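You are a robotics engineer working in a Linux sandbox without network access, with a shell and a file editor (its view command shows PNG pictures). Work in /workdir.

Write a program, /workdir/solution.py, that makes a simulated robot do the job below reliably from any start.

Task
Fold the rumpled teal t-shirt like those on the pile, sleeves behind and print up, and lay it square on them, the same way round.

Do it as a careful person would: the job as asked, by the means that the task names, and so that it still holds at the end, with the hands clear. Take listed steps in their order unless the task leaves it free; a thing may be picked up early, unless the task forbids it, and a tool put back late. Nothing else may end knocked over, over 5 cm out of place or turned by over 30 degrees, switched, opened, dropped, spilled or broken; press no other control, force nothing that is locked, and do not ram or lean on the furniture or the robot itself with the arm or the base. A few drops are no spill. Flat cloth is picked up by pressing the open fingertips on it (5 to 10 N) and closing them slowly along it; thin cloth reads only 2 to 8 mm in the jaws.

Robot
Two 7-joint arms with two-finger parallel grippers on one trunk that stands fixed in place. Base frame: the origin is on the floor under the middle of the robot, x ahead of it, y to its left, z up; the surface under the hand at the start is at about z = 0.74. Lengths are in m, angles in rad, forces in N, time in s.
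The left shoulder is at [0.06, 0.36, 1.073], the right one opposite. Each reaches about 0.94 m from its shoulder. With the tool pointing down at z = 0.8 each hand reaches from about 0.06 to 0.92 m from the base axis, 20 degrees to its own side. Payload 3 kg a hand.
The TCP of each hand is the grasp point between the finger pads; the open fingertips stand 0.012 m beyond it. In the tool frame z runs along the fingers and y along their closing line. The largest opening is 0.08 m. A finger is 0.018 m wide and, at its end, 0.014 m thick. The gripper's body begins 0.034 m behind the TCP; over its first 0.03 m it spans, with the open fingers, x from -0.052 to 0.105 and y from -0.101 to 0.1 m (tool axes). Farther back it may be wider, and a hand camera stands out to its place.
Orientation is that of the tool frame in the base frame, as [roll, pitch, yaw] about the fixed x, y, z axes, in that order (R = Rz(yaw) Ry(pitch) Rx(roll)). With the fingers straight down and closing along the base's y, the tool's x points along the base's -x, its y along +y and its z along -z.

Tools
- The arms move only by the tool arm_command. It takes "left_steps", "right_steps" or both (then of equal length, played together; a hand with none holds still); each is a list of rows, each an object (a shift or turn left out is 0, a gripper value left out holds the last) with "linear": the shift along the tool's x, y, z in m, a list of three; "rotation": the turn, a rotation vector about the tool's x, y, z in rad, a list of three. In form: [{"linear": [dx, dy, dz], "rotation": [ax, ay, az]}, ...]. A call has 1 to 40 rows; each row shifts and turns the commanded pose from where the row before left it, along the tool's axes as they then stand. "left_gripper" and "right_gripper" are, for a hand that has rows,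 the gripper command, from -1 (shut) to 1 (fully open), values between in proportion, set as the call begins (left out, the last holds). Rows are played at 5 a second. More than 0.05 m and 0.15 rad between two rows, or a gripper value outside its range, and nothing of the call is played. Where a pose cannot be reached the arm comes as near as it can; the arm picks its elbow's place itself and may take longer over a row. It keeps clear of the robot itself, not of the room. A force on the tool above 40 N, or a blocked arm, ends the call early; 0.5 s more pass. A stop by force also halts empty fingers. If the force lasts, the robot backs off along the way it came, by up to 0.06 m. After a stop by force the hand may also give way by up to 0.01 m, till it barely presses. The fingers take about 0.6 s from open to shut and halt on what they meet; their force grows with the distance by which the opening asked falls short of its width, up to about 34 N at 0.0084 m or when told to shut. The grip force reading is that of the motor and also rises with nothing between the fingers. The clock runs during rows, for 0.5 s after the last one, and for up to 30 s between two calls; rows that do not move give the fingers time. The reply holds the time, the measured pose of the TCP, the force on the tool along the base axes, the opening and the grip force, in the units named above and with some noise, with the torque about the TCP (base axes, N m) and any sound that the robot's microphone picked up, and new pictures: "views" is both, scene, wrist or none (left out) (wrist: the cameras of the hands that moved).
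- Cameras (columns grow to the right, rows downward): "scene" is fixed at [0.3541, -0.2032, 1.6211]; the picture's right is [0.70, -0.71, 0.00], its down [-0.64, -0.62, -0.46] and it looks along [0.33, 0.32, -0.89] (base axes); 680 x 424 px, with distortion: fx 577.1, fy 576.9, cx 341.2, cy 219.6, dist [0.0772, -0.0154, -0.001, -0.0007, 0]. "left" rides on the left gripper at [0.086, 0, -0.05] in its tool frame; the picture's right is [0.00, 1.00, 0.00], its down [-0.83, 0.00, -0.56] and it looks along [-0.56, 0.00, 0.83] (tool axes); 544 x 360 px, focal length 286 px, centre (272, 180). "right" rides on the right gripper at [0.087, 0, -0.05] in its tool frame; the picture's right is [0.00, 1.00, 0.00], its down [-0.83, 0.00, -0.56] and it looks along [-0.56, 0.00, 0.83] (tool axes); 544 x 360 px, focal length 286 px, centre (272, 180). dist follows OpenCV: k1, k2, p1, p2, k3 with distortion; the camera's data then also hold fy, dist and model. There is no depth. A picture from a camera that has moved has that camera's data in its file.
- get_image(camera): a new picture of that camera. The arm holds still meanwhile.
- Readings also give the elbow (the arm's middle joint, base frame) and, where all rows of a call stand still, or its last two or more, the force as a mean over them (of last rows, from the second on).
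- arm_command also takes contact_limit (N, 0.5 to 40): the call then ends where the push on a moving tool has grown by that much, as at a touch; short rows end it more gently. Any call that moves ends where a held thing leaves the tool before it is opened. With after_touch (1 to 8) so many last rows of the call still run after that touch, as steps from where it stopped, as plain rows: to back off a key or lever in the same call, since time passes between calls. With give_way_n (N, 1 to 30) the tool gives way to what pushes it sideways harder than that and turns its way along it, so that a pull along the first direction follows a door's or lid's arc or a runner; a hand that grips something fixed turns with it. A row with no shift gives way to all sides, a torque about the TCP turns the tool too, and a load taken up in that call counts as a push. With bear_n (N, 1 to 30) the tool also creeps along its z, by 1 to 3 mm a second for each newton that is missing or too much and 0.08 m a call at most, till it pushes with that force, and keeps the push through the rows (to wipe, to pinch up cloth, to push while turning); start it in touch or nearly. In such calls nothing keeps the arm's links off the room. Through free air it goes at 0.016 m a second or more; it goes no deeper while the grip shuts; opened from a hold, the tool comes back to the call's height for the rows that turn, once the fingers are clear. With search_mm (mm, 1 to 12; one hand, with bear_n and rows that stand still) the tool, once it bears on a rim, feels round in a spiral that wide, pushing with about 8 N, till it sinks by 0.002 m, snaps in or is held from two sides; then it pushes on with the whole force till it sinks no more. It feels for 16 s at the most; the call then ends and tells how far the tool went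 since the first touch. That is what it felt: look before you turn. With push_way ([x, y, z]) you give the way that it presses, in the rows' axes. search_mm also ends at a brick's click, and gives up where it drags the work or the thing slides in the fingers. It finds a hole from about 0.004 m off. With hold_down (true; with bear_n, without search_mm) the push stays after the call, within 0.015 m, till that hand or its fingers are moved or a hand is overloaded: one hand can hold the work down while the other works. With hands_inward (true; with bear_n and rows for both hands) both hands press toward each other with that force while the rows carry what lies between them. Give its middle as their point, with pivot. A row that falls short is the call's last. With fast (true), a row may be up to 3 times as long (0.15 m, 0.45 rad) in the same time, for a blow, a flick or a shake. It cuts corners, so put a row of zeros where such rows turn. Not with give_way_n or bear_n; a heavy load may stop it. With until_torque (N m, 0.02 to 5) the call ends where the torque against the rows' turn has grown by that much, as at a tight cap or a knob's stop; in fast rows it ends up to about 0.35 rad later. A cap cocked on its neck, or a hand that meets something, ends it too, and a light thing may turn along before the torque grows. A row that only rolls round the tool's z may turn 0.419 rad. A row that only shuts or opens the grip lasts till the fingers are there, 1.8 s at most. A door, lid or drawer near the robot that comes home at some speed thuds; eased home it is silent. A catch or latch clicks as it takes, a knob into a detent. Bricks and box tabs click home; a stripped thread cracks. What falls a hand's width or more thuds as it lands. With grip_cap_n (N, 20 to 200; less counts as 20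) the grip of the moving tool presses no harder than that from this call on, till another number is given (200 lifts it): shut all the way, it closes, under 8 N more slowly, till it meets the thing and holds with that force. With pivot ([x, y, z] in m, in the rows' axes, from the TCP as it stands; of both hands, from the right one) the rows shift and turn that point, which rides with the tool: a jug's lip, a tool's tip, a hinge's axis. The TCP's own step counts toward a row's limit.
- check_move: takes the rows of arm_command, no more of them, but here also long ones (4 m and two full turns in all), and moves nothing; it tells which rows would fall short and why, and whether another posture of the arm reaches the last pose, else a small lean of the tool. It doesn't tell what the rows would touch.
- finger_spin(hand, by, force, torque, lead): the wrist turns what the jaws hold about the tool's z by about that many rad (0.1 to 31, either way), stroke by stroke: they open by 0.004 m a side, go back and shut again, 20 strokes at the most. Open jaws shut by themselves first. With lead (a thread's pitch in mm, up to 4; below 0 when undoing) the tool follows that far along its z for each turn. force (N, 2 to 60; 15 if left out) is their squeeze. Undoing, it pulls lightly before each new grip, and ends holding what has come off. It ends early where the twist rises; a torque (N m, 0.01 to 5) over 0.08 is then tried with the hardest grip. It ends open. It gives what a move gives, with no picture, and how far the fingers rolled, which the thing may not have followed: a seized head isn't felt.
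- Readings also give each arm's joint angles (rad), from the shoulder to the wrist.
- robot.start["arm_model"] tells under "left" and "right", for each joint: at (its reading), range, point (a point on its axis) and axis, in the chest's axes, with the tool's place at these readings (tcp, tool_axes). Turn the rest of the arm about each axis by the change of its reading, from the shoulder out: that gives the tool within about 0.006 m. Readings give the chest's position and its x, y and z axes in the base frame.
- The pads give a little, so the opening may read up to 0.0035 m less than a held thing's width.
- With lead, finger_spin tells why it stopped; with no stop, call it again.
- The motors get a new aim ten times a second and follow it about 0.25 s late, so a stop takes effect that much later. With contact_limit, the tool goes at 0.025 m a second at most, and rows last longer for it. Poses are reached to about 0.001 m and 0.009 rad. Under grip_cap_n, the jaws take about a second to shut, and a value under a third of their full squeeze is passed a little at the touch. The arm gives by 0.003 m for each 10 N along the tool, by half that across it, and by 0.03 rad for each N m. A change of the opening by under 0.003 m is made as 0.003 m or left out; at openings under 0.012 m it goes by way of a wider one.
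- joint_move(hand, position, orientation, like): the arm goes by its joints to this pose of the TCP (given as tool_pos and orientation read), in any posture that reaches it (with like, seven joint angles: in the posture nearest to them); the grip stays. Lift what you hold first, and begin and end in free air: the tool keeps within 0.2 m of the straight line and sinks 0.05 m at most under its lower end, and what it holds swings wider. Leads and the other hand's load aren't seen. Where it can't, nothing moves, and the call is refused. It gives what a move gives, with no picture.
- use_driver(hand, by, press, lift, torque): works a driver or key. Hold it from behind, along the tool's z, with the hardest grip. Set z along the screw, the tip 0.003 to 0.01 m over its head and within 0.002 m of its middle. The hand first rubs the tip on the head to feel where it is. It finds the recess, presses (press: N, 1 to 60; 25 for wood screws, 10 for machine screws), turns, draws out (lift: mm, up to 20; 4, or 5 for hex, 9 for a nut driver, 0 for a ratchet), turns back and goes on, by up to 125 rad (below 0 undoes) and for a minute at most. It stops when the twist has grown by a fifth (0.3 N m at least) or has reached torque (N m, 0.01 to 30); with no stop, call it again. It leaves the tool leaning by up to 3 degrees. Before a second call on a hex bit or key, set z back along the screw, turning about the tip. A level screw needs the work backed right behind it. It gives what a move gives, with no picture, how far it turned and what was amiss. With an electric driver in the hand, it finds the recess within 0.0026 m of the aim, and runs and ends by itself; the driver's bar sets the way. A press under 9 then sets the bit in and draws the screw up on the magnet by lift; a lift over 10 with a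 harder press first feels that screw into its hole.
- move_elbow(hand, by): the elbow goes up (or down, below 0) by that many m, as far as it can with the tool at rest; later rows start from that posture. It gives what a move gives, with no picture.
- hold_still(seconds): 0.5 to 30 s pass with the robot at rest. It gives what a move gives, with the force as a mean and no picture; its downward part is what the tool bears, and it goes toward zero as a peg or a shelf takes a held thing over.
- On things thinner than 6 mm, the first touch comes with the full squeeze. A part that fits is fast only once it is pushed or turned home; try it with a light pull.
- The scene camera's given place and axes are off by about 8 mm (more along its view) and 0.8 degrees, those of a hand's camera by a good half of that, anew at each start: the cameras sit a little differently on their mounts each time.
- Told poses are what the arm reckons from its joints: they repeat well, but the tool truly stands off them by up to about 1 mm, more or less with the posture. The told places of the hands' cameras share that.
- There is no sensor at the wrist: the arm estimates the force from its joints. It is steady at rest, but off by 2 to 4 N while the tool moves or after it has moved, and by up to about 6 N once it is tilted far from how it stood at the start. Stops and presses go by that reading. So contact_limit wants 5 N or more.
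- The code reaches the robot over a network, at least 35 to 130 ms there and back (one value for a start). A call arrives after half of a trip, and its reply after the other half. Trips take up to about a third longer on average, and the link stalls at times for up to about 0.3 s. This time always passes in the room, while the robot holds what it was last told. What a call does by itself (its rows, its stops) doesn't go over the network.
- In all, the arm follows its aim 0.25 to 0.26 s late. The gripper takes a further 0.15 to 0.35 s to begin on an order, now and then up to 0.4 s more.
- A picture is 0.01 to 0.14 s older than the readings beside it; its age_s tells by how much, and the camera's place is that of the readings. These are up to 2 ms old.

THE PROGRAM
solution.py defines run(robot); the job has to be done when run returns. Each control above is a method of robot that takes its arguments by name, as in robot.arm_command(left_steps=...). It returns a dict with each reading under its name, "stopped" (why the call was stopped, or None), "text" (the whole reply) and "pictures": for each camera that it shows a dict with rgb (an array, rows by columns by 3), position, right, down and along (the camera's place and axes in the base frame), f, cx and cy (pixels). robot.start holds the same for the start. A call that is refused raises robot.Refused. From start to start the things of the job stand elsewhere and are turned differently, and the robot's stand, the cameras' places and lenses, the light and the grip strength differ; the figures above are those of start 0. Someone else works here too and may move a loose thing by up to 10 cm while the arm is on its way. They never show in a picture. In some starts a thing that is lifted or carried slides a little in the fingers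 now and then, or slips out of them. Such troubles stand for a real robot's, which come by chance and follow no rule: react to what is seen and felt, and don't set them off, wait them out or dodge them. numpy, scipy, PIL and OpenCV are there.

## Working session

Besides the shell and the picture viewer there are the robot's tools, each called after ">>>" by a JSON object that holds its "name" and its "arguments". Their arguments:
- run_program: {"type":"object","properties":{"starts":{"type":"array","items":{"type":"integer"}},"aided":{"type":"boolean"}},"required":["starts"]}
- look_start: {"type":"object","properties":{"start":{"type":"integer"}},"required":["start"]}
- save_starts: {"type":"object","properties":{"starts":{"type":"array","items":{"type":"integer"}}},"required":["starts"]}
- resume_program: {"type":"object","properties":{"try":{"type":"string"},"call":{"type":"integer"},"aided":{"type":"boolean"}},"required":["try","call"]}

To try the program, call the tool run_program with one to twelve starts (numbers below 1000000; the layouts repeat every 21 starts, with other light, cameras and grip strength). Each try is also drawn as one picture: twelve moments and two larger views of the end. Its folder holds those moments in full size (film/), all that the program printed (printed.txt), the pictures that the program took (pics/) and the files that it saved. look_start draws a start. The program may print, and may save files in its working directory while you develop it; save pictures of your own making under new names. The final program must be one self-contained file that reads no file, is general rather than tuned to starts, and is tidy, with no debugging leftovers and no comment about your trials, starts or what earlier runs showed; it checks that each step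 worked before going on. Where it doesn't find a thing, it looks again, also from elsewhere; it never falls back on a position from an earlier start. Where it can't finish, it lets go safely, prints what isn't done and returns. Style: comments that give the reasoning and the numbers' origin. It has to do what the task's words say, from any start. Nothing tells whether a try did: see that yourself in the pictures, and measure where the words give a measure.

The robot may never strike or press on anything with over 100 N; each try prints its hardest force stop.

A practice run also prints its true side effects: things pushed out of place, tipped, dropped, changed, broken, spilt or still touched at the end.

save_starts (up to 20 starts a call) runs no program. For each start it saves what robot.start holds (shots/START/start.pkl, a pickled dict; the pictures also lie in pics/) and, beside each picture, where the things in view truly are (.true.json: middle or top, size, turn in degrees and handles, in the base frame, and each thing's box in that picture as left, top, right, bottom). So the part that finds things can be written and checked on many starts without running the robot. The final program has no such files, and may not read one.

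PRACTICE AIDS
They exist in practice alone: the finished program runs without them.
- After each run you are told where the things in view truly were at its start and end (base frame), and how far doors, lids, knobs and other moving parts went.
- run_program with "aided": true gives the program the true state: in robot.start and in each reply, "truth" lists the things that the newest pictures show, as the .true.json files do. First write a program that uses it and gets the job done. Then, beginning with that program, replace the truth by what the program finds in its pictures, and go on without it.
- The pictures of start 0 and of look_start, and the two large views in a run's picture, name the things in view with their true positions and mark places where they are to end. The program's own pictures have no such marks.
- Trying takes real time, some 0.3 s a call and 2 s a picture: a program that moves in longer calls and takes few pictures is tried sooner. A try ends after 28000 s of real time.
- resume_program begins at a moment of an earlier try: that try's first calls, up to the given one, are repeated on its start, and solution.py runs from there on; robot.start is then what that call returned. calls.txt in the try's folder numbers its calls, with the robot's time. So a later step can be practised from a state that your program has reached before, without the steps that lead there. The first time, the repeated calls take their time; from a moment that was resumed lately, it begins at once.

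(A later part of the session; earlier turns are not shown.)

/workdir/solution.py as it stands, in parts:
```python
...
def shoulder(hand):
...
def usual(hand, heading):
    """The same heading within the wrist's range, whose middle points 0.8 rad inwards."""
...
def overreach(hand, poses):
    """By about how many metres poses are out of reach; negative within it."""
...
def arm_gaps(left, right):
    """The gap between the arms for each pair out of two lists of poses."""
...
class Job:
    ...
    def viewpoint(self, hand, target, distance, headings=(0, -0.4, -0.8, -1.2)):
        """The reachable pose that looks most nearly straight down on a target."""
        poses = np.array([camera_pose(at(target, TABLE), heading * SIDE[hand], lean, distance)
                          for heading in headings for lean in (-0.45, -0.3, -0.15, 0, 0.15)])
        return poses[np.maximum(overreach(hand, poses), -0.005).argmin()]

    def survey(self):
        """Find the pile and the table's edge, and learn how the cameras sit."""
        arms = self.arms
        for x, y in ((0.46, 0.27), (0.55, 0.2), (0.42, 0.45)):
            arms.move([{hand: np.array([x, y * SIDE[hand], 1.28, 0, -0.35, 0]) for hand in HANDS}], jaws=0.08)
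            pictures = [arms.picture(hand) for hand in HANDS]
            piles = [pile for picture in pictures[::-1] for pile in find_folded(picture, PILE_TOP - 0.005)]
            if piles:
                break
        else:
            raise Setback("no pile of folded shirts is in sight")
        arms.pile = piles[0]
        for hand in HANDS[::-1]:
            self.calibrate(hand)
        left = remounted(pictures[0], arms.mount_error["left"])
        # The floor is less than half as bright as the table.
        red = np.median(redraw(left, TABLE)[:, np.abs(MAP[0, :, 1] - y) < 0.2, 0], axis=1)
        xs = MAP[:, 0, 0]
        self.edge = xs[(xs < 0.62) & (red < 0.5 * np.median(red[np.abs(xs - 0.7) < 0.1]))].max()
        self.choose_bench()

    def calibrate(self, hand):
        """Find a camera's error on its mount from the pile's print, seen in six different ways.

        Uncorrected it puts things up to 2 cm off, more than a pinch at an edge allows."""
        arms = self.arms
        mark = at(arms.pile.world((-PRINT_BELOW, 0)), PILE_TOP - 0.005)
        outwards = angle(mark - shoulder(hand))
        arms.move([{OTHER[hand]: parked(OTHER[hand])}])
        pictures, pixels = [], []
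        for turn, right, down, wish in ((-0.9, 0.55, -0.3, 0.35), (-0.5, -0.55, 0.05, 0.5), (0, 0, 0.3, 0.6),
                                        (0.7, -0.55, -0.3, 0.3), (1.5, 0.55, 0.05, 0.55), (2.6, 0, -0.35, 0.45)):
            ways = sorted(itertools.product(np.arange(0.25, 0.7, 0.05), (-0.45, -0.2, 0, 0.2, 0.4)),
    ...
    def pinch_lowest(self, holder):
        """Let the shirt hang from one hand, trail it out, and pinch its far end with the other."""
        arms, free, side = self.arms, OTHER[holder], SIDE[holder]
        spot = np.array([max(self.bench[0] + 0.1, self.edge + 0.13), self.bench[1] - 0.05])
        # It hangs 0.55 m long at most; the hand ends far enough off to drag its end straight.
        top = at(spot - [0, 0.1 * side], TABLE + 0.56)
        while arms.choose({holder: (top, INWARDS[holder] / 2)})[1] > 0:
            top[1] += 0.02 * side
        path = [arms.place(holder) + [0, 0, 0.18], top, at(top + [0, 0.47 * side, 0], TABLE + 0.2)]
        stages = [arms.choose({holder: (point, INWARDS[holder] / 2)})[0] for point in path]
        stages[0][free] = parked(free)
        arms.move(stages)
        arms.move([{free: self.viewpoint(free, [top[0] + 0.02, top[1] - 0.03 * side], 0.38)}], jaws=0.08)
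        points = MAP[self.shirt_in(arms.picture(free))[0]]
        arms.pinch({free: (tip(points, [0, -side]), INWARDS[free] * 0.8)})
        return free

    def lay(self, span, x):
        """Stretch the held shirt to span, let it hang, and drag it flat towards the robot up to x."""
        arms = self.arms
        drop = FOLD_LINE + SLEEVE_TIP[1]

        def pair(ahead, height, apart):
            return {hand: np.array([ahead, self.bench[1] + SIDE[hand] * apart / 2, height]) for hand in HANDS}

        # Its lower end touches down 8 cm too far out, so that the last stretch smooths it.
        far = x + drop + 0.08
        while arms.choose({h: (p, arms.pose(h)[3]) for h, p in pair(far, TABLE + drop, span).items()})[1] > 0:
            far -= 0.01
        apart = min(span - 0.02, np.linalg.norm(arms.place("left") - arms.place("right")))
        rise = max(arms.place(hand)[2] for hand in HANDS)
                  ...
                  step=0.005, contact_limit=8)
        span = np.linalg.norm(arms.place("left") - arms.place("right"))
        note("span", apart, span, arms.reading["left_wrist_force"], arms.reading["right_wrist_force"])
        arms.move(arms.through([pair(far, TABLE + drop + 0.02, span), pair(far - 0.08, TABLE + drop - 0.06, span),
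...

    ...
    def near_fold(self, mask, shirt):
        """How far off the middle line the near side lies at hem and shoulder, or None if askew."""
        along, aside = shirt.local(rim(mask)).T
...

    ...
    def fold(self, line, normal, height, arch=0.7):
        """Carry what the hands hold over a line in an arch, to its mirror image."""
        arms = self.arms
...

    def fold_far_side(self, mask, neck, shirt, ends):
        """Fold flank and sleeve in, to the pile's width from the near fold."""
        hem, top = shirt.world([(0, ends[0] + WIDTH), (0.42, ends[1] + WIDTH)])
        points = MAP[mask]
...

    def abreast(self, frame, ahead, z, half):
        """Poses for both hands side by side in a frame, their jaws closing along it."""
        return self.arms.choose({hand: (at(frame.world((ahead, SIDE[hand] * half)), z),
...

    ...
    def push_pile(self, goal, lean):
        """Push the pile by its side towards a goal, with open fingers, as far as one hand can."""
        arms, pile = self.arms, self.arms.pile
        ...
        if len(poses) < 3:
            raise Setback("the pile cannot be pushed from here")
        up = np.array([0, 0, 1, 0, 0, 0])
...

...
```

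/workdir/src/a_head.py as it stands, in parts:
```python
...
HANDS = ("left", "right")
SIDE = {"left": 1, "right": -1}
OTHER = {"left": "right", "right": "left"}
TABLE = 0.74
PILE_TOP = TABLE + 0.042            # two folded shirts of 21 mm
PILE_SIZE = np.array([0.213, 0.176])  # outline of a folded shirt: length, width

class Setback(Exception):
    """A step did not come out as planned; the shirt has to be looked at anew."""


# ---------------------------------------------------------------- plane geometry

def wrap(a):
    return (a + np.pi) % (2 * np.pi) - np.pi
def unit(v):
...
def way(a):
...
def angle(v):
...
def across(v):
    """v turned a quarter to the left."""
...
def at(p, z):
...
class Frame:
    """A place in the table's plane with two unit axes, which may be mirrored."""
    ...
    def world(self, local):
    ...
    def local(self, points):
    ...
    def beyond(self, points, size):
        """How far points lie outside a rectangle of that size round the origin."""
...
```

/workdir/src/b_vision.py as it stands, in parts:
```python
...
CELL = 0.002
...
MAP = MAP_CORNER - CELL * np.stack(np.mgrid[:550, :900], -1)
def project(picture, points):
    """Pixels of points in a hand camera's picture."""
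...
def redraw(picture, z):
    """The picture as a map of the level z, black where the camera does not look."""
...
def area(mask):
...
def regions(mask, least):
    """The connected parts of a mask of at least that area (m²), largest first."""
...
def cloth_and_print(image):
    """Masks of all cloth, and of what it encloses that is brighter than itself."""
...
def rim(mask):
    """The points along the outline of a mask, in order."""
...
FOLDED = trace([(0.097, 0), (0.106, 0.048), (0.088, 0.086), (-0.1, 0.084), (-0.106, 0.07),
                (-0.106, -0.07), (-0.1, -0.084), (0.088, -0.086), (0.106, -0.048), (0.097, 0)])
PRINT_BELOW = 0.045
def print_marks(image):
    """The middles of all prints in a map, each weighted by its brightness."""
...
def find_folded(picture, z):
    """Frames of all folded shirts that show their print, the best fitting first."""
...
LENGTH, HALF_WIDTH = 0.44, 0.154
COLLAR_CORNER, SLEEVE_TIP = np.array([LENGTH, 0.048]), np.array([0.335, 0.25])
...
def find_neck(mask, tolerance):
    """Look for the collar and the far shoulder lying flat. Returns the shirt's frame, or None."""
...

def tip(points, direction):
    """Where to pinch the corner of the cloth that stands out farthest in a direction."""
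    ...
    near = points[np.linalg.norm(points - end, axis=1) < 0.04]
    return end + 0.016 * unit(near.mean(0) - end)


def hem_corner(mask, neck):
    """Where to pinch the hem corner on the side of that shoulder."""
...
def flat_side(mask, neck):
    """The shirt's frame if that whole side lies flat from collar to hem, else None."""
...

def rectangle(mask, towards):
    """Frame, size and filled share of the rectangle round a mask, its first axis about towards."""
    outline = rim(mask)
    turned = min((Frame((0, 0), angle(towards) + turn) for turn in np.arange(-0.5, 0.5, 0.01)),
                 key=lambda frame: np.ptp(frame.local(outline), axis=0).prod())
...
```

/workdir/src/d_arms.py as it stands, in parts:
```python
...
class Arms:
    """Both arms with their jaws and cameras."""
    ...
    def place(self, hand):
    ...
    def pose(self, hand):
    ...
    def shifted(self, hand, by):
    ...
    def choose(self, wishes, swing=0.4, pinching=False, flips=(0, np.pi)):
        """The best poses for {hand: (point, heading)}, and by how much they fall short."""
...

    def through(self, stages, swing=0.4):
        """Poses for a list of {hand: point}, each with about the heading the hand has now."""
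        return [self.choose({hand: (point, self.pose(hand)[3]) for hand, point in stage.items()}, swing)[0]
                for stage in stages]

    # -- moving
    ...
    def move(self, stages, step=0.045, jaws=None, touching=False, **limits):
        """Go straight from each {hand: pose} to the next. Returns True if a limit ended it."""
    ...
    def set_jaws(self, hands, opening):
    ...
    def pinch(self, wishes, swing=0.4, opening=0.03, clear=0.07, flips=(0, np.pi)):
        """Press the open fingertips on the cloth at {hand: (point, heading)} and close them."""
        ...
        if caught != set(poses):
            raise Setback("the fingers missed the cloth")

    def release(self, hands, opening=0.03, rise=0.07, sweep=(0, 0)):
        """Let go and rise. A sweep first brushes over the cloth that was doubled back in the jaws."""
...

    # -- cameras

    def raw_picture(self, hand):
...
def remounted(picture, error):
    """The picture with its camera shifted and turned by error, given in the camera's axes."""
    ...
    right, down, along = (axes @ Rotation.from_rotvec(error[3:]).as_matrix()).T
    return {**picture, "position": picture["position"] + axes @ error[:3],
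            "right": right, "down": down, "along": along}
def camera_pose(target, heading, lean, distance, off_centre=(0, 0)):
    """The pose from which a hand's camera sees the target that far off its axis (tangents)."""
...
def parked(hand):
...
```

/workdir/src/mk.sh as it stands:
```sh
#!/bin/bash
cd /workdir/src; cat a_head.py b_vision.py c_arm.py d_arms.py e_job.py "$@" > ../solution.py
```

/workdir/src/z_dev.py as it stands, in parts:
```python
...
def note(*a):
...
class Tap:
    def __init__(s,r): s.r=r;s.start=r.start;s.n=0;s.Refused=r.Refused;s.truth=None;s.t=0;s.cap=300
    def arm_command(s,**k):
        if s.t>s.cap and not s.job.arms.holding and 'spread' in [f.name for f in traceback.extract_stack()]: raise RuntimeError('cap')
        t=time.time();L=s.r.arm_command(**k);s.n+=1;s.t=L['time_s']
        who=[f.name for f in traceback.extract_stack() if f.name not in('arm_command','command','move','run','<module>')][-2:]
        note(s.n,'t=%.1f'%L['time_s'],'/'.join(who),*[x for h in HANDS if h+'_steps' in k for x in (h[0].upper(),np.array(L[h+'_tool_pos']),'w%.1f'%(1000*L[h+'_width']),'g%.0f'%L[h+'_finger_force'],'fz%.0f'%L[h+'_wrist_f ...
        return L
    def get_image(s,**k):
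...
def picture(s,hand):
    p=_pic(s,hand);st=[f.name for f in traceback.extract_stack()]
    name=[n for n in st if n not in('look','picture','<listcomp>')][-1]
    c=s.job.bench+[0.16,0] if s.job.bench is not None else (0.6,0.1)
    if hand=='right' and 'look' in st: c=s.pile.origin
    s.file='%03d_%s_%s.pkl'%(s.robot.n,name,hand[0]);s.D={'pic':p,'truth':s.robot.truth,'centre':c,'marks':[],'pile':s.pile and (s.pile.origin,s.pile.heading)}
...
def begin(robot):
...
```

View /workdir/m.png

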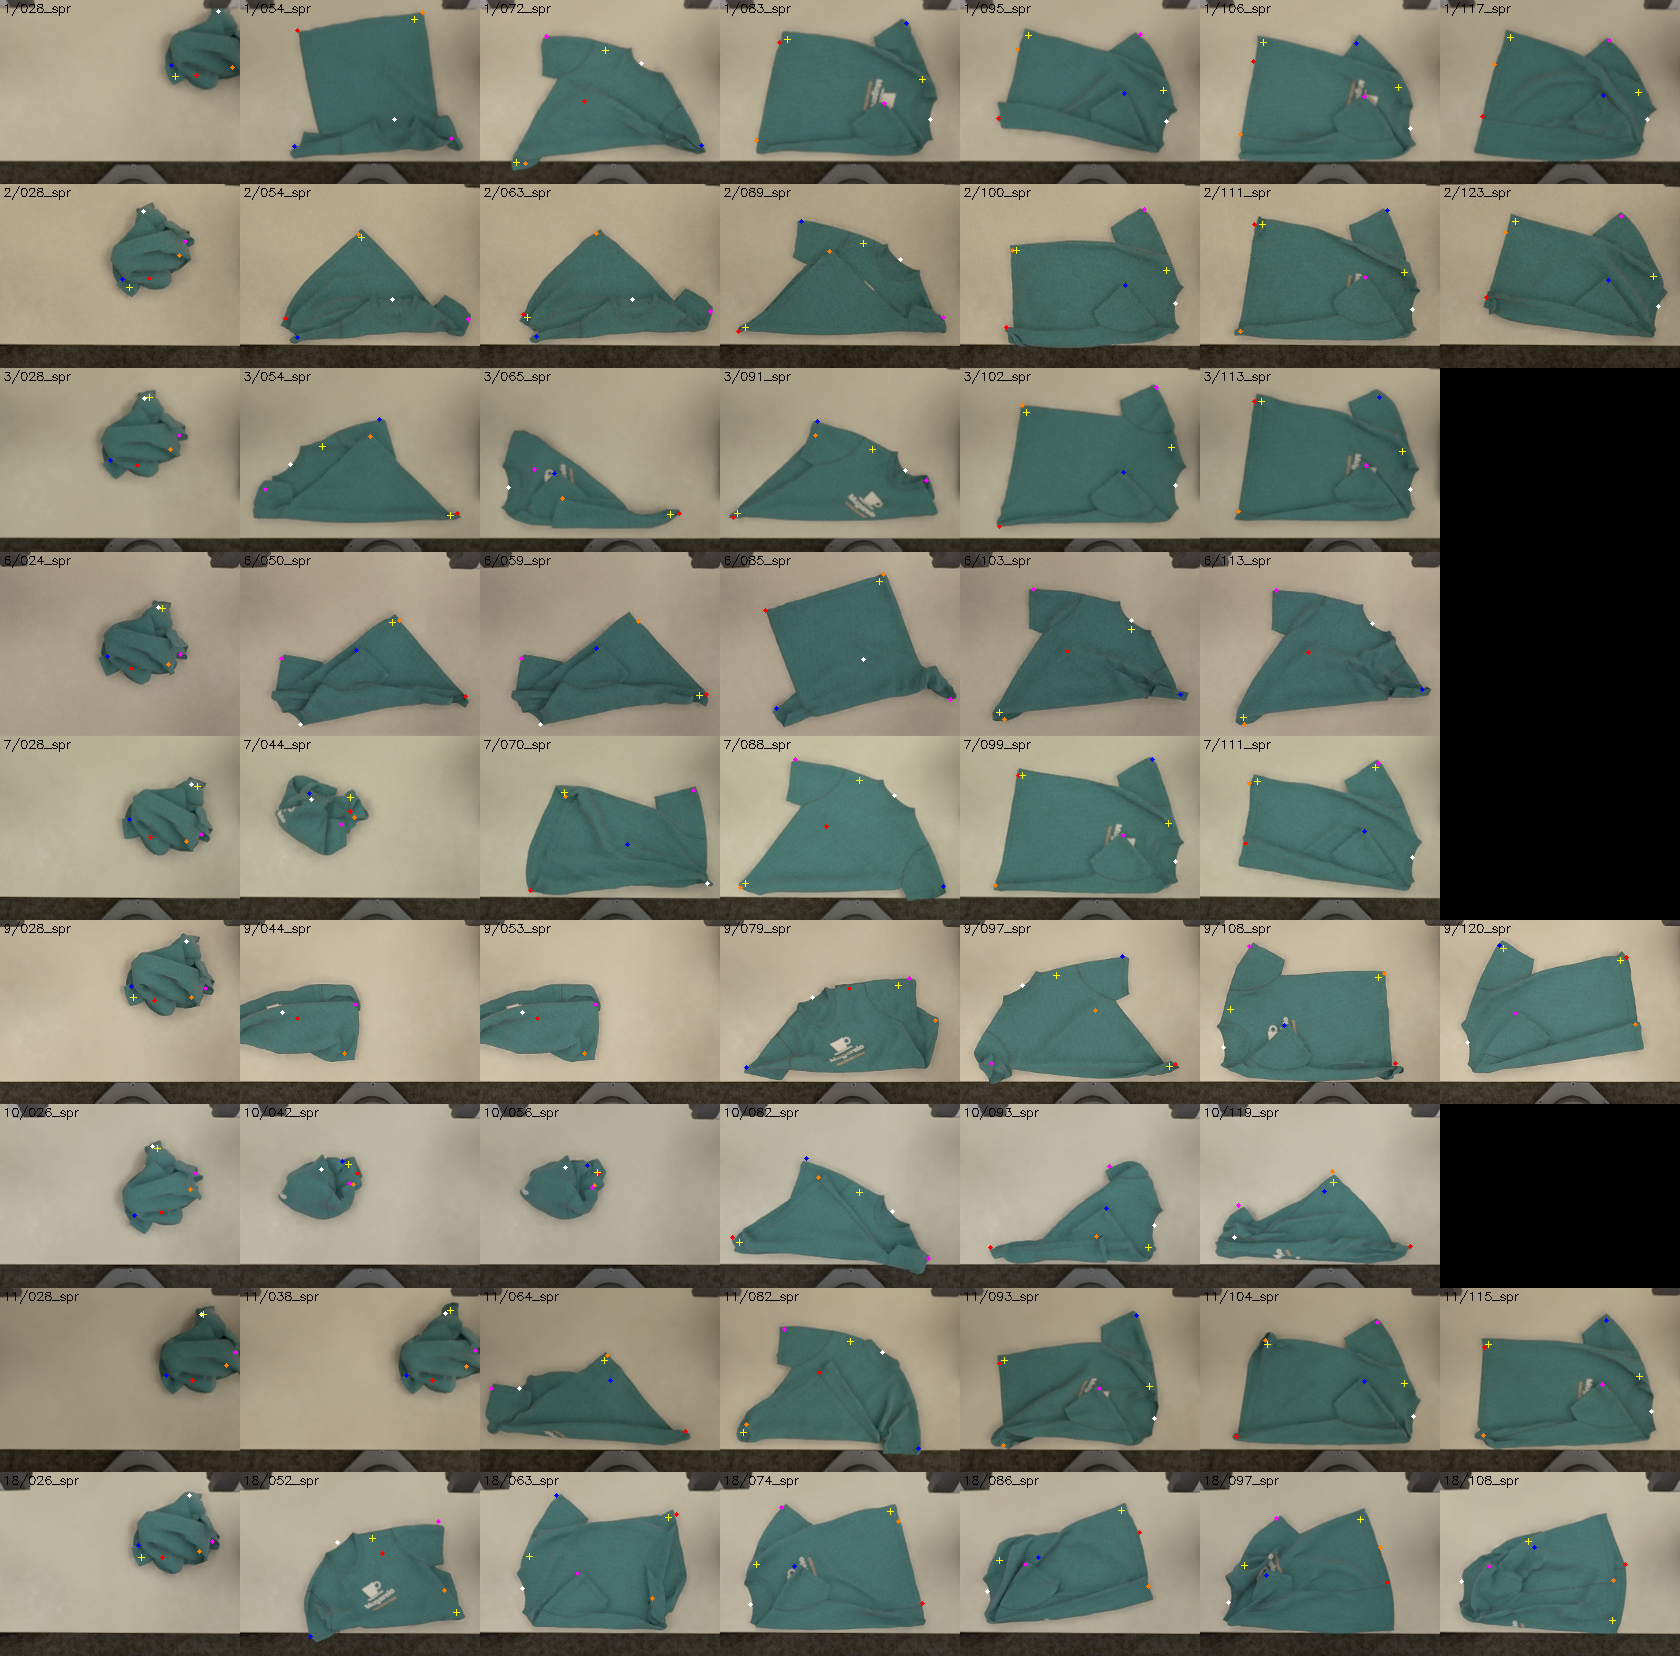

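```bash
cd /workdir; grep -h "^span" runs/012_*/log.txt | awk '{print $2,$3}' | sort -k2 | awk '{printf "%s/%s ",$1,$2}'; echo; cp -r src src_v1; cd src
python3 - <<'E'
s=open('a_head.py').read()
s=s.replace('''class Setback(Exception):
    """A step did not come out as planned; the shirt has to be looked at anew."""
''','''class Setback(Exception):
    """A step did not come out as planned."""


class Miss(Setback):
    """The fingers closed on nothing, so the shirt lies as it did."""
''')
open('a_head.py','w').write(s)

s=open('b_vision.py').read()
s=s.replace('''def tip(points, direction):''','''def tip(points, direction, inset=0.016):''').replace("return end + 0.016 * unit(","return end + inset * unit(")
s=s.replace('''def rectangle(mask, towards):
    """Frame, size and filled share of the rectangle round a mask, its first axis about towards."""
    outline = rim(mask)
    turned = min((Frame((0, 0), angle(towards) + turn) for turn''','''def rectangle(mask):
    """Frame, size and filled share of the rectangle round a mask; the frame points about to the right."""
    outline = rim(mask)
    turned = min((Frame((0, 0), turn - np.pi / 2) for turn''')
s=s.rstrip('\n')+'''


def end_corners(mask, frame, inset):
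    """Where the hands pinch the two corners of the end that the frame points at."""
    along, aside = frame.local(MAP[mask]).T
    grips = {}
    for hand, side in SIDE.items():
        out = (side * aside[along > along.max() - 0.04]).max() - 0.016
        grips[hand] = frame.world((along[np.abs(side * aside - out) < 0.008].max() - inset, side * out))
    return grips


'''
open('b_vision.py','w').write(s)

s=open('d_arms.py').read()
s=s.replace('''    def through(self, stages, swing=0.4):
        """Poses for a list of {hand: point}, each with about the heading the hand has now."""
        return [self.choose({hand: (point, self.pose(hand)[3]) for hand, point in stage.items()}, swing)[0]
                for stage in stages]
''','''    def through(self, stages, turn=0):
        """Poses for a list of {hand: point}, each with about the hand's present heading plus turn."""
        return [self.choose({hand: (point, self.pose(hand)[3] + turn) for hand, point in stage.items()})[0]
                for stage in stages]
''')
s=s.replace('raise Setback("the fingers missed the cloth")','raise Miss("the fingers missed the cloth")')
i=s.index('    def release(');j=s.index('    # -- cameras')
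s=s[:i]+'''    def release(self, hands, opening=0.03, rise=0.07):
        hands = list(hands)
        self.holding -= set(hands)
        self.set_jaws(hands, opening)
        self.move([{hand: self.shifted(hand, [0, 0, rise]) for hand in hands}])

    def brush_off(self, direction):
        """Let go at the end of a fold, and brush on over the cloth.

        Its edge is doubled back in the jaws. The rear finger strokes it out, while the hand
        tips so that the front finger clears what lies ahead."""
        self.holding.clear()
        self.set_jaws(HANDS, 0.055)
        self.move([{hand: self.pose(hand) + np.r_[0.05 * direction, up, 0, 0.2 * direction] for hand in HANDS}
                   for up in (0.005, 0.07)], step=0.02)

'''+s[j:]
open('d_arms.py','w').write(s)
E
cat > e_job.py <<'E'
# ---------------------------------------------------------------- the job
#
# The shirt is folded on the "bench": the table along its near edge in front of the robot. It
# lies there across the robot's view with its collar to the left, so that the left hand always
# takes the farther of two grips and the arms never cross.

WIDTH = 0.18                 # of the folded shirt, like the pile's
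FOLD_LINE = WIDTH / 2        # from the shirt's middle line
LOW = TABLE + 0.024          # height of a hand that lets go of cloth just above the table
INWARDS = {hand: -SIDE[hand] * np.pi / 2 for hand in HANDS}
ALL_WAYS = np.arange(0, 2 * np.pi, np.pi / 12)


class Job:
    def __init__(self, robot):
        self.arms = Arms(robot)
        self.edge = None     # x of the table's near edge
        self.bench = None    # middle of the line along which the shirt's near fold is laid
        self.home = None     # where the pile belongs
        self.stage = "heap"  # how the last step should have left the shirt
        self.turns = 0       # turn-overs since it was last shaken out
        self.misses = 0      # pinches in a row that came up empty
        self.picks = 0       # corners picked from heaps

    # -- looking

    def viewpoint(self, hand, target, distance):
        """The reachable pose that looks most nearly straight down on a target."""
        poses = np.array([camera_pose(at(target, TABLE), heading * SIDE[hand], lean, distance)
                          for heading in (0, -0.4, -0.8, -1.2) for lean in (-0.45, -0.3, -0.15, 0, 0.15)])
        return poses[np.maximum(overreach(hand, poses), -0.005).argmin()]

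    def survey(self):
        """Find the pile and the table's edge, and learn how the cameras sit."""
        arms = self.arms
        for x, y in ((0.46, 0.27), (0.55, 0.2), (0.42, 0.45)):
            arms.move([{hand: np.array([x, y * SIDE[hand], 1.28, 0, -0.35, 0]) for hand in HANDS}], jaws=0.08)
            pictures = [arms.picture(hand) for hand in HANDS]
            piles = [pile for picture in pictures[::-1] for pile in find_folded(picture, PILE_TOP - 0.005)]
            if piles:
                break
        else:
            raise Setback("no pile of folded shirts is in sight")
        arms.pile = piles[0]
        for hand in HANDS:
            self.calibrate(hand)
        self.find_pile()
        self.home = arms.pile
        left = remounted(pictures[0], arms.mount_error["left"])
        # The floor is less than half as bright as the table.
        red = np.median(redraw(left, TABLE)[:, np.abs(MAP[0, :, 1] - y) < 0.2, 0], axis=1)
        xs = MAP[:, 0, 0]
        self.edge = xs[(xs < 0.62) & (red < 0.5 * np.median(red[np.abs(xs - 0.7) < 0.1]))].max()
        self.choose_bench()

    def calibrate(self, hand):
        """Find a camera's error on its mount from the pile's print, seen in six different ways.

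        Uncorrected it puts things up to 2 cm off, more than a pinch at an edge allows."""
        arms = self.arms
        mark = at(arms.pile.world((-PRINT_BELOW, 0)), PILE_TOP - 0.005)
        outwards = angle(mark - shoulder(hand))
        arms.move([{OTHER[hand]: parked(OTHER[hand])}])
        pictures, pixels = [], []
        for turn, right, down, wish in ((-0.9, 0.55, -0.3, 0.35), (-0.5, -0.55, 0.05, 0.5), (0, 0, 0.3, 0.6),
                                        (0.7, -0.55, -0.3, 0.3), (1.5, 0.55, 0.05, 0.55), (2.6, 0, -0.35, 0.45)):
            ways = sorted(itertools.product(np.arange(0.25, 0.7, 0.05), (-0.45, -0.2, 0, 0.2, 0.4)),
                          key=lambda w: abs(w[0] - wish) + 0.1 * abs(w[1]))
            poses = np.array([camera_pose(mark, outwards - SIDE[hand] * turn, lean, distance,
                                          (right * SIDE[hand], down)) for distance, lean in ways])
            free = ((overreach(hand, poses) < -0.005) & (poses[:, 2] > 0.93) & (poses[:, 0] > 0.36)
                    & (arm_gaps(*[poses if h == hand else parked(h)[None] for h in HANDS]).ravel() > 0.1))
            if not free.any():
                continue
            arms.move([{hand: poses[free.argmax()]}])
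            picture = arms.raw_picture(hand)
            marks = [m for m in print_marks(redraw(picture, mark[2])) if np.linalg.norm(m - mark[:2]) < 0.05]
            if marks:
                pictures.append(picture)
                pixels.append(project(picture, at(marks[0], mark[2])))

        def misfit(x):
            seen = [project(remounted(p, x[:6]), mark + x[6:]) - pixel for p, pixel in zip(pictures, pixels)]
            # Pixels are good to 0.5; the mounts to 4 mm and 0.4 degrees along each axis.
            return np.r_[np.ravel(seen) / 0.5, x / np.repeat([0.004, 0.007, 0.05], 3)]

        fit = least_squares(misfit, np.zeros(9), loss="soft_l1", f_scale=2, x_scale=0.005)
        arms.mount_error[hand] = fit.x[:6]
        note("cal", hand, len(pixels), fit.fun.round(1), (mark + fit.x[6:]).round(4))

    def choose_bench(self):
        """Work as near as the arms can fold, and as far from the pile as the right hand reaches."""
        x = max(self.edge + 0.035, shoulder("left")[0] + 0.33)
        farthest = shoulder("right")[1] + np.sqrt(0.8 ** 2 - (x - shoulder("right")[0]) ** 2)
        self.bench = np.array([x, farthest - LENGTH / 2 - 0.01])

    def sight_pile(self, top):
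        """Update the pile's place from the right camera. Returns whether it was found."""
        arms = self.arms
        for pile in find_folded(arms.picture("right"), top - 0.005):
            if np.linalg.norm(pile.origin - arms.pile.origin) < 0.13:
                arms.pile = pile
                return True
        return False

    def view_pile(self):
        self.arms.move([{"left": parked("left"), "right": self.viewpoint("right", self.arms.pile.origin, 0.42)}],
                       jaws=0.08)

    def find_pile(self, top=PILE_TOP):
        self.view_pile()
        return self.sight_pile(top)

    def shirt_in(self, picture, z=TABLE + 0.003):
        """Masks of the shirt and of its print, without the pile; None if it does not show."""
        cloth, ink = cloth_and_print(redraw(picture, z))
        eye = picture["position"]
        for level in (z, PILE_TOP):
            cloth &= self.arms.pile.beyond(eye[:2] + (MAP - eye[:2]) * (eye[2] - level) / (eye[2] - z),
                                           PILE_SIZE) > 0.016
        found = regions(ndimage.binary_opening(cloth, iterations=2), 0.004)
        return (found[0], found[0] & ink) if found else None

    def look(self, z=TABLE + 0.003):
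        """With the hands clear, look at the pile again and at the shirt, if need be from elsewhere."""
        arms = self.arms
        for aside in (0, 0.3, -0.25):
            views = {"left": self.viewpoint("left", self.bench + [0.16, aside], 0.54),
                     "right": self.viewpoint("right", arms.pile.origin - [0, 0.1], 0.42)}
            if arm_gaps(views["left"][None], views["right"][None]) < 0.06:
                views["right"] = parked("right")
            arms.move([views], jaws=0.08)
            before = arms.pile.origin
            if self.sight_pile(PILE_TOP) and np.linalg.norm(arms.pile.origin - before) > 0.03:
                # Someone else has moved the pile; it then belongs where they put it.
                self.home = Frame(self.home.origin + arms.pile.origin - before, self.home.heading)
            seen = self.shirt_in(arms.picture("left"), z)
            if seen:
                return seen
        return None

    # -- spreading the shirt out

    def pinch_corner(self, mask, directions, preferred):
        """Pinch the slimmest corner that stands out in one of the directions. Returns the hand, or None."""
        arms, points, choices = self.arms, MAP[mask], []
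        for a in directions:
            point = tip(points, way(a), 0.022 + 0.006 * self.misses)
            if point[0] < self.edge + 0.015 or arms.pile.beyond(point, PILE_SIZE) < 0.05:
                continue
            bulk = np.sum(np.linalg.norm(points - point, axis=1) < 0.04) * CELL ** 2
            choices += [(bulk + 0.002 * (hand != preferred), hand, point, a) for hand in HANDS
                        if arms.choose({hand: (at(point, TABLE), a)}, 0.8, True)[1] <= 0]
        if not choices:
            return None
        choices.sort(key=lambda choice: choice[0])
        _, hand, point, a = choices[0]
        if self.stage == "heap":  # another corner for each new heap, lest the same thing happen again
            _, hand, point, a = choices[2 * (self.picks % 4) % len(choices)]
            self.picks += 1
        self.pinch_alone(hand, point, a)
        return hand

    def pinch_alone(self, hand, point, heading):
        self.arms.move([{OTHER[hand]: parked(OTHER[hand])}])
        self.arms.pinch({hand: (point, heading)}, swing=0.8, clear=0.1)

    def pinch_lowest(self, holder):
        """Let the shirt hang from one hand, trail it out, and pinch its far end with the other."""
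        arms, free, side = self.arms, OTHER[holder], SIDE[holder]
        # It hangs 0.55 m long at most; the hand ends far enough off to drag its end straight.
        top = np.array([self.bench[0] + 0.1, self.bench[1] - 0.05 - 0.1 * side, TABLE + 0.56])
        while arms.choose({holder: (top, INWARDS[holder] / 2)})[1] > 0:
            top[1] += 0.02 * side
        path = [arms.place(holder) + [0, 0, 0.18], top, at(top + [0, 0.45 * side, 0], TABLE + 0.15)]
        stages = [arms.choose({holder: (point, INWARDS[holder] / 2)})[0] for point in path]
        stages[0][free] = parked(free)
        arms.move(stages)
        arms.move([{free: self.viewpoint(free, top[:2] + [0.02, 0.02 * side], 0.38)}], jaws=0.08)
        for deeper in (0, 0.01):
            seen = self.shirt_in(arms.picture(free))
            if not seen:
                raise Setback("the shirt's trailing end is not in sight")
            view = arms.pose(free)
            try:
                arms.pinch({free: (tip(MAP[seen[0]], [0, -side], 0.02 + deeper), INWARDS[free] * 0.8)})
                return free
            except Miss:
                arms.release([free])
                arms.move([{free: view}], jaws=0.08)
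        raise Setback("the fingers missed the shirt's trailing end")

    def lay(self, span, x, skew=0.0, turn=0.0):
        """Stretch the held shirt to span, let it hang, and drag it flat towards the robot.

        The left hand ends at x and the right one skew nearer; on the way both turn by turn."""
        arms = self.arms
        drop = FOLD_LINE + SLEEVE_TIP[1]
        line = Frame((x - skew / 2, self.bench[1]), -np.arcsin(skew / span))

        def pair(ahead, height, apart):
            return {hand: at(line.world((ahead, SIDE[hand] * apart / 2)), height) for hand in HANDS}

        # Its lower end touches down 8 cm too far out, so that the last stretch smooths it.
        far = drop + 0.08
        while far > 0.2 and arms.choose({hand: (point, arms.pose(hand)[3] + turn)
                                         for hand, point in pair(far, TABLE + drop, span).items()})[1] > 0:
            far -= 0.01
        apart = min(span - 0.02, np.linalg.norm(arms.place("left") - arms.place("right")))
        rise = max(TABLE + 0.12, *(arms.place(hand)[2] for hand in HANDS))
        arms.move(arms.through([{hand: at(arms.place(hand), rise) for hand in HANDS}])
                  + arms.through([pair(far - 0.03, TABLE + drop + 0.05, apart)], turn + line.heading))
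        arms.move([{hand: arms.shifted(hand, at(SIDE[hand] * (span - apart) / 2 * line.aside, 0)) for hand in HANDS}],
                  step=0.005, contact_limit=8)
        span = np.linalg.norm(arms.place("left") - arms.place("right"))
        note("span", apart, span, arms.reading["left_wrist_force"], arms.reading["right_wrist_force"])
        arms.move(arms.through([pair(far, TABLE + drop + 0.02, span), pair(far - 0.08, TABLE + drop - 0.06, span),
                                pair(0.08, TABLE + 0.07, span), pair(0, LOW, span)]))

    def shake_out(self, holder):
        """From one corner, get hold of the opposite one, and lay the shirt down by the two.

        Whatever is held, the end that hangs lowest is a corner; the end that hangs lowest from a
        corner lies diagonally opposite. Laid down by them, the shirt shows its neck and one shoulder."""
        self.pinch_lowest(holder)
        self.lay(0.49, self.bench[0])
        self.arms.release(HANDS)
        self.turns = 0
        return "shaken"

    def turn_over(self, mask, neck, shirt, tuck):
        """Lift the far side by shoulder and hem corner, and lay the shirt down turned over.

        The shoulder is held at the fold line, so its sleeve comes to lie on top and the other
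        side falls open. With tuck, the hem corner is then folded in over the same line. The jaws
        close along the seams: elsewhere they may take only the upper of the two layers."""
        arms = self.arms
        deeper = 0.004 * self.misses
        # The jaws gather 15 mm from either side, so the grip lies that far beyond the fold line.
        top = neck.world((0.405 - deeper, FOLD_LINE + 0.017))
        corner = hem_corner(mask, neck)
        line = angle(top - corner) - np.pi / 2
        if shirt:
            hem, span = (corner + 0.01 * shirt.along + (0.004 - deeper) * shirt.aside, line), 0.377
        else:  # the corner is still folded to a point, which is taken whole
            hem, span = (corner + deeper * unit(top - corner), line + INWARDS["right"]), 0.396
        arms.pinch({"left": (top, angle(-neck.along - 0.37 * neck.aside)), "right": hem})
        self.lay(span, self.bench[0], skew=tuck * (HALF_WIDTH - 0.011 - FOLD_LINE), turn=-line)
        if tuck:
            self.fold(arms.place("left")[:2], way(0), LOW)
        arms.release(HANDS)
        self.turns += 1
        return "tucked" if tuck else "turned"

    def near_fold(self, mask, shirt):
        """How far off the middle line the near side lies at hem and shoulder, or None if askew."""
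        along, aside = shirt.local(rim(mask)).T
        edge = (aside < 0) & (along > 0.03) & (along < 0.38)
        line = np.polyfit(along[edge], aside[edge], 1)
        ends, bulge = np.polyval(line, [0, 0.42]), np.abs(np.polyval(line, along[edge]) - aside[edge]).max()
        note("near", ends, bulge)
        return ends if np.abs(ends + FOLD_LINE).max() < 0.022 and bulge < 0.015 else None

    # -- folding

    def fold(self, line, normal, height, arch=0.7):
        """Carry what the hands hold over a line in an arch, to its mirror image."""
        arms = self.arms
        held = {hand: arms.place(hand) for hand in HANDS}
        out = {hand: (p[:2] - line) @ normal for hand, p in held.items()}
        stages = [{hand: at(p[:2] - normal * out[hand] * (1 - np.cos(a)),
                            p[2] + (height - p[2]) * a / np.pi + arch * abs(out[hand]) * np.sin(a))
                   for hand, p in held.items()} for a in np.linspace(0, np.pi, 6)[1:]]
        arms.move(arms.through(stages), step=0.03)

    def fold_far_side(self, mask, neck, shirt, ends):
        """Fold flank and sleeve in, to the pile's width from the near fold."""
        hem, top = shirt.world([(0, ends[0] + WIDTH), (0.42, ends[1] + WIDTH)])
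        points = MAP[mask]
        sleeve = tip(points[shirt.local(points)[:, 0] > 0.24], shirt.aside, 0.016 + 0.005 * self.misses)
        corner = hem_corner(mask, neck) + 0.004 * self.misses * (shirt.along - shirt.aside)
        line = angle(sleeve - corner) - np.pi / 2
        for short in np.arange(0, 0.05, 0.01):  # take the sleeve farther in if its tip is out of reach
            wishes = {hand: (at(grip, TABLE), line + INWARDS[hand])
                      for hand, grip in zip(HANDS, (sleeve - short * shirt.aside, corner))}
            if self.arms.choose(wishes, 0.8, True)[1] <= 0:
                break
        self.arms.pinch(wishes, swing=0.8)
        self.fold(hem, across(unit(top - hem)), LOW + 0.004)
        self.arms.brush_off(-shirt.aside)
        return "strip"

    def pinch_end(self, grips, heading, opening):
        """Pinch two corners that lie close together, with the jaws closing along heading."""
        arms = self.arms
        wishes = {hand: (at(grip, TABLE + 0.001), heading + INWARDS[hand]) for hand, grip in grips.items()}
        poses, fault = arms.choose(wishes, 0.2, True, [0])
        note("fault", fault, *grips.values())
        # Each hand comes in from its own side, so that the arms do not meet on the way.
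        arms.move([{hand: poses[hand] + [0, 0.14 * SIDE[hand], 0.14, 0, 0, 0] for hand in HANDS}])
        arms.pinch(wishes, swing=0.2, opening=opening, flips=[0])

    def part_hands(self):
        self.arms.move([{hand: self.arms.shifted(hand, [0, 0.12 * SIDE[hand], 0.05]) for hand in HANDS}])

    def fold_in_half(self, mask):
        """Fold the hem onto the shoulders. The print is then underneath."""
        strip, size, fill = rectangle(mask)
        note("strip", size, fill)
        if np.any(np.abs(size - (LENGTH, WIDTH)) > 0.03) or fill < 0.85:
            raise Setback("the sides did not fold straight")
        self.pinch_end(end_corners(mask, strip, 0.011 + 0.004 * self.misses), strip.heading, 0.03)
        # The hem is to end under the sloping shoulders, 22 mm short of the collar's corners.
        self.fold(strip.world((0.011, 0)), strip.along, LOW + 0.008, arch=0.8)
        self.arms.brush_off(-strip.along)
        self.part_hands()
        return "packet"

    def abreast(self, frame, ahead, z, half):
        """Poses for both hands side by side in a frame, their jaws closing along it."""
        return self.arms.choose({hand: (at(frame.world((ahead, SIDE[hand] * half)), z),
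                                        usual(hand, frame.heading + INWARDS[hand])) for hand in HANDS}, 0.2)[0]

    def stack(self, mask):
        """Lift the folded shirt by the corners of its fold, and lay it on the pile turned over."""
        arms = self.arms
        packet, size, fill = rectangle(mask)
        note("packet", size, fill)
        if np.any(np.abs(size - (0.215, WIDTH)) > 0.03) or fill < 0.84:
            raise Setback("the halves did not fold square")
        self.slide_pile(self.station())
        self.pinch_end(end_corners(mask, packet, 0.018 + 0.004 * self.misses), packet.heading, 0.04)
        left, right = (arms.place(hand)[:2] for hand in HANDS)
        grip, half = Frame((left + right) / 2, angle(left - right) - np.pi / 2), np.linalg.norm(left - right) / 2
        hang = packet.local(grip.origin)[0] + size[0] / 2 - 0.012  # less what the jaws have gathered
        high = TABLE + hang + 0.1
        arms.move([self.abreast(grip, -back * hang, z, half)
                   for back, z in ((0.05, TABLE + 0.07), (0.25, TABLE + 0.15), (0.7, high))], step=0.03)
        self.peek()
        # The collar touches down 3 cm too far out and is dragged into place.
        last = size[0] / 2 - hang
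        path = [(hang + 0.04, hang + 0.05), (hang + 0.03, hang + 0.02), (0.05, 0.055), (0, 0.03)]
        here, there = grip.world((-0.7 * hang, 0)), arms.pile.world((last + path[0][0], 0))
        turn = wrap(arms.pile.heading - grip.heading)
        arms.move([self.abreast(Frame(here + t * (there - here), grip.heading + t * turn), 0, high, half)
                   for t in (0.25, 0.5, 0.75, 1)], step=0.03)
        self.peek()
        arms.move([self.abreast(arms.pile, last + ahead, PILE_TOP + up, half) for ahead, up in path], step=0.02)
        arms.brush_off(-arms.pile.along)
        self.part_hands()
        return "stacked"

    def peek(self):
        pass

    def lies_neatly(self):
        """Whether the shirt on the pile shows its print in place and keeps within the pile's outline."""
        self.view_pile()
        picture, pile = self.arms.picture("right"), self.arms.pile
        cloth, ink = cloth_and_print(redraw(picture, PILE_TOP + 0.01))
        tops = [top for top in find_folded(picture, PILE_TOP + 0.015) if pile.beyond(top.origin, PILE_SIZE) < 0]
        if not tops:
            note("neat: no top")
            return False
        offset, turned = pile.local(tops[0].origin), wrap(tops[0].heading - pile.heading)
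        outside = pile.beyond(rim(regions(cloth, 0.004)[0]), PILE_SIZE).max()
        note("neat", offset, turned, outside, area(ink))
        return np.abs(offset).max() < 0.02 and abs(turned) < 0.15 and outside < 0.03

    # -- moving the pile

    def station(self):
        """The nearest place to the pile's left at which both hands can lay the shirt on it."""
        for shift in np.arange(0, 0.35, 0.02):
            pile = Frame(self.arms.pile.origin + [0, shift], self.home.heading)
            if all(self.arms.choose({hand: (at(pile.world((ahead, SIDE[hand] * 0.075)), PILE_TOP + up),
                                            pile.heading + INWARDS[hand]) for hand in HANDS}, 0, up < 0.1, [0])[1] <= 0
                   for ahead, up in ((0.15, 0.24), (-0.1, 0.02))):
                break
        return pile

    def push_pile(self, goal, lean):
        """Push the pile by its side towards a goal, with open fingers, as far as one hand can."""
        arms, pile = self.arms, self.arms.pile
        offset = goal.origin - pile.origin
        facing = Frame(pile.origin, pile.heading + np.clip(wrap(goal.heading - pile.heading), -0.1, 0.1))
        normal = np.sign(offset @ pile.aside) * facing.aside
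        slant = np.clip(wrap(angle(offset) - angle(normal)), -0.6, 0.6)
        direction = way(angle(normal) + slant)
        # The fingers straddle the line of the push through the pile's middle, so it does not turn.
        touch = pile.origin - 0.1 * normal - np.clip(0.09 * np.tan(slant), -0.025, 0.025) * across(normal)
        path = [touch - 0.025 * normal, *(touch + np.linspace(0, offset @ direction, 20)[:, None] * direction)]
        plans = []
        for hand in HANDS[::-1]:
            poses = np.array([[*p, TABLE + 0.018, facing.heading + INWARDS[hand], *(lean * normal)] for p in path])
            plans.append((hand, poses[np.maximum.accumulate(overreach(hand, poses)) < 0]))
        hand, poses = max(plans, key=lambda plan: len(plan[1]))
        if len(poses) < 3:
            raise Setback("the pile cannot be pushed from here")
        up = np.array([0, 0, 1, 0, 0, 0])
        arms.move([{hand: poses[0] + 0.12 * up, OTHER[hand]: parked(OTHER[hand])}, {hand: poses[0] + 0.02 * up},
                   {hand: poses[0]}], jaws=0.08)
        # The fingers rise a little as they go, since pressing the pile down would jam it.
        jammed = arms.move([{hand: poses[1]}, {hand: poses[-1] + 0.004 * up}], step=0.005, contact_limit=15)
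        note("push", hand, offset, jammed, arms.reading[hand + "_wrist_force"])
        arms.pile = Frame(pile.origin + arms.place(hand)[:2] - touch, facing.heading)
        arms.move([{hand: arms.shifted(hand, at(-back * normal, rise))} for back, rise in ((0.015, 0.005), (0.04, 0.12))])

    def slide_pile(self, goal, loaded=False):
        """Push and look till the pile is at the goal. Leaning keeps the gripper's body off a shirt on top."""
        for _ in range(6):
            if abs(self.arms.pile.local(goal.origin)[1]) < 0.015:
                return
            self.push_pile(goal, 0.3 * loaded)
            seen = self.find_pile(PILE_TOP + 0.02 * loaded)
            note("pile", seen, self.arms.pile.origin - goal.origin, self.arms.pile.heading)
        raise Setback("the pile would not slide")

    def pile_left(self):
        return self.arms.pile.world(FOLDED)[:, 1].max()

    def make_room(self, mask):
        """Push the pile off the bench, after taking the shirt away from it."""
        if self.arms.pile.beyond(MAP[mask], PILE_SIZE).min() < 0.07 and self.pinch_corner(mask, ALL_WAYS, "left"):
            self.put_down(lifted=True)
        else:
            excess = self.pile_left() - (self.bench[1] - 0.28)
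            self.slide_pile(Frame(self.arms.pile.origin - [0, excess], self.home.heading))
        return "heap"

    # -- after a setback

    def take_off_pile(self):
        """Pinch whatever lies on the pile, somewhere else each time, and take it to the bench."""
        pile = self.arms.pile
        self.picks += 1
        self.pinch_alone("right", at(pile.world(0.04 * way(2.4 * self.picks)), PILE_TOP + 0.002), pile.heading)
        self.put_down(lifted=True)
        return "heap"

    def put_down(self, lifted=False):
        """Lay whatever is still held on the bench, away from the pile, let go and raise the hands."""
        arms = self.arms
        for hand in sorted(arms.holding, key=lambda h: arms.place(h)[2]):
            if len(arms.holding) == 1 and (lifted or arms.place(hand)[2] > TABLE + 0.08):
                spot = np.array([self.bench[0] + 0.14, max(self.bench[1], self.pile_left() + 0.28)])
                high = max(arms.place(hand)[2], TABLE + 0.4)
                arms.move([{OTHER[hand]: arms.shifted(OTHER[hand], [0, 0.1 * SIDE[OTHER[hand]], 0.08])},
                           {OTHER[hand]: parked(OTHER[hand])}])
                arms.move([arms.choose({hand: (point, INWARDS[hand] / 2)})[0]
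                           for point in (arms.place(hand) + [0, 0, 0.15], at(spot, high), at(spot, TABLE + 0.1))])
            arms.release([hand], opening=0.06, rise=0.04)
        arms.set_jaws(HANDS, 0.06)
        arms.move([{hand: arms.shifted(hand, [0, 0, max(0.01, 0.9 - arms.place(hand)[2])]) for hand in HANDS}])
        self.part_hands()

    # -- one step at a time

    def step(self):
        """Look whether the last step worked, do the next one, and return the new stage."""
        if self.stage == "stacked":
            return "done" if self.lies_neatly() else self.take_off_pile()
        seen = self.look(TABLE + (0.01 if self.stage == "packet" else 0.003))
        if not seen:
            return self.take_off_pile()
        mask, ink = seen
        if self.stage == "packet":
            return self.stack(mask)
        if self.stage == "strip":
            return self.fold_in_half(mask)
        if self.stage == "heap":
            return self.step_from_heap(mask)
        return self.step_from_laid(mask, area(ink) > 0.0002)

    def step_from_heap(self, mask):
        if self.pile_left() > self.bench[1] - 0.255:
            return self.make_room(mask)
        first = self.pinch_corner(mask, ALL_WAYS, "left")
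        if not first:
            return self.take_off_pile()
        holder = self.pinch_lowest(first)
        self.arms.release([first], opening=0.08, rise=0.05)
        return self.shake_out(holder)

    def step_from_laid(self, mask, print_up):
        # A flat neck fits within 4.5 mm, other outlines by 5 mm at best. A shirt that has just
        # been turned over is known to show its neck, if a little bent.
        neck = find_neck(mask, 0.005 if self.stage == "shaken" else 0.008)
        if not neck:
            # The corner that lies farthest out is mostly one of the hem, which the right hand should hold.
            holder = self.pinch_corner(mask, [-0.4, 0, 0.4], "right")
            return self.shake_out(holder) if holder else "heap"
        shirt = flat_side(mask, neck)
        note("fit", self.stage, neck.mirror, bool(shirt), print_up, area(mask))
        if shirt and self.stage == "tucked" and not print_up:
            ends = self.near_fold(mask, shirt)
            if ends is not None:
                return self.fold_far_side(mask, neck, shirt, ends)
        # Each turn-over rolls the two layers a little against each other; hanging sets them right.
        if neck.along[1] < 0 or self.turns >= 3 or self.stage == "tucked":
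            self.pinch_alone("left", neck.world((0.387 - 0.005 * self.misses, 0.15)),
                             angle(neck.along + 0.37 * neck.aside))
            return self.shake_out("left")
        # The near sleeve can hide the whole print, so only a print that is seen counts.
        return self.turn_over(mask, neck, shirt, tuck=print_up)

    def fold_and_stack(self):
        """Go step by step till the shirt lies on the pile. Returns whether it does."""
        for _ in range(50):
            try:
                self.stage, self.misses = self.step(), 0
            except Setback as setback:
                note("SETBACK", self.stage, setback)
                self.misses += 1
                if self.stage != "stacked" and (not isinstance(setback, Miss) or self.misses > 2):
                    self.stage, self.misses = "heap", 0
                self.put_down()
            note("STAGE", self.stage)
            if self.stage == "done":
                return True
        return False

E
cat > x6.py <<'E'
def snap(job): job.arms.robot.get_image(camera='scene')
Job.peek=snap
def run(robot):
    job=begin(robot)
    try:
        job.survey();note('edge',job.edge,'bench',job.bench,'home',job.home.origin,job.home.heading)
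        pickle.dump((job.home.origin,job.home.heading,job.arms.mount_error,job.edge,job.bench),open('state.pkl','wb'))
        job.fold_and_stack();snap(job)
        job.slide_pile(job.home,True);note('FINISHED')
    except Exception:
        note(traceback.format_exc())
E
python3 - <<'E'
s=open('z_dev.py').read()
s=s.replace("s.cap=300","s.cap=620").replace("'spread' in [f.name for f in traceback.extract_stack()]","s.job.stage in ('heap','shaken')")
s=s.replace("name=[n for n in st if n not in('look','picture','<listcomp>')][-1]","name=[n for n in st if n not in('look','picture','<listcomp>','sight_pile')][-1].replace('step',s.job.stage)")
s=s.replace("if hand=='right' and 'look' in st: c=s.pile.origin","if hand=='right' and 'pinch_lowest' not in st and s.pile: c=s.pile.origin")
open('z_dev.py','w').write(s)
E
./mk.sh z_dev.py x6.py; python3 -m pyflakes ../solution.py 2>/dev/null | head; cat ../masks.py
```

```text
0.2812/0.3231 0.2902/0.3856 0.3245/0.388 0.3103/0.389 0.3613/0.3923 0.3628/0.3928 0.3746/0.3931 0.3736/0.3932 0.3747/0.3935 0.3291/0.3937 0.3589/0.3939 0.3514/0.394 0.3436/0.3943 0.3511/0.3945 0.3605/0.3947 0.3634/0.3951 0.3228/0.3952 0.3579/0.3952 0.3647/0.3955 0.377/0.3956 0.364/0.3959 0.3511/0.3962 0.3725/0.3962 0.377/0.3962 0.3566/0.3963 0.3624/0.3965 0.377/0.3971 0.377/0.3971 0.377/0.3974 0.3596/0.3979 0.3723/0.3982 0.377/0.3985 0.3573/0.3986 0.3681/0.4002 0.3685/0.4424 0.3633/0.4518 0.362/0.4603 0.3477/0.462 0.3688/0.4868 0.3916/0.4878 0.4025/0.4886 0.3688/0.4892 0.3802/0.4892 0.4125/0.49 0.4199/0.4907 0.4431/0.4909 0.3587/0.4916 0.4425/0.4924 0.3906/0.4925 0.422/0.4925 0.4281/0.4925 0.3935/0.4927 0.4032/0.4937 0.41/0.4937 0.3972/0.4938 0.3663/0.4945 0.4423/0.4948 0.3999/0.4956 0.4559/0.4975 
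import sys,glob,os,pickle
os.chdir('/workdir')
for f in 'a_head b_vision c_arm d_arms e_job'.split(): exec(open('src/%s.py'%f).read())
def load(f):
    D=pickle.load(open(f,'rb'))
    j=Job.__new__(Job);j.arms=Arms.__new__(Arms);j.arms.pile=Frame(*D['pile'])
    mask,ink=j.shirt_in(D['pic']);return D,mask,ink
def files(pat): return sorted(glob.glob('runs/'+pat+'.pkl'),key=lambda s:(s[5:8],int(s.split('start')[1].split('/')[0].split('_')[0]),s))
def tile(D,mask,draw,txt,sc=0.8):
    c=MAP[mask];c=(c.min(0)+c.max(0))/2;r=CELL/sc;n=int(0.22/r);m=int(0.3/r)
    X,Y=np.meshgrid(c[0]-r*np.arange(-n,n),c[1]-r*np.arange(-m,m),indexing='ij')
    uv=project(D['pic'],np.stack([X,Y,np.full_like(X,0.744)],-1)).astype('f4')
    im=cv2.remap(D['pic']['rgb'],uv[...,0],uv[...,1],cv2.INTER_LINEAR)[...,::-1]
    im=np.ascontiguousarray((255*(im/255.)**0.65).astype('u1'))
    px=lambda q:(int(m+(c[1]-q[1])/r),int(n+(c[0]-q[0])/r))
    for P,col,rad in draw:
        for q in P: cv2.circle(im,px(q),rad,col,-1)
    for i,t in enumerate(txt): cv2.putText(im,t,(3,12+12*i),0,0.38,(0,0,0),1)
    return im
def save(ims,per=8,name='m.png'):
    while len(ims)%per: ims.append(np.zeros_like(ims[0]))
    cv2.imwrite(name,np.vstack([np.hstack(ims[i:i+per]) for i in range(0,len(ims),per)]))
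```

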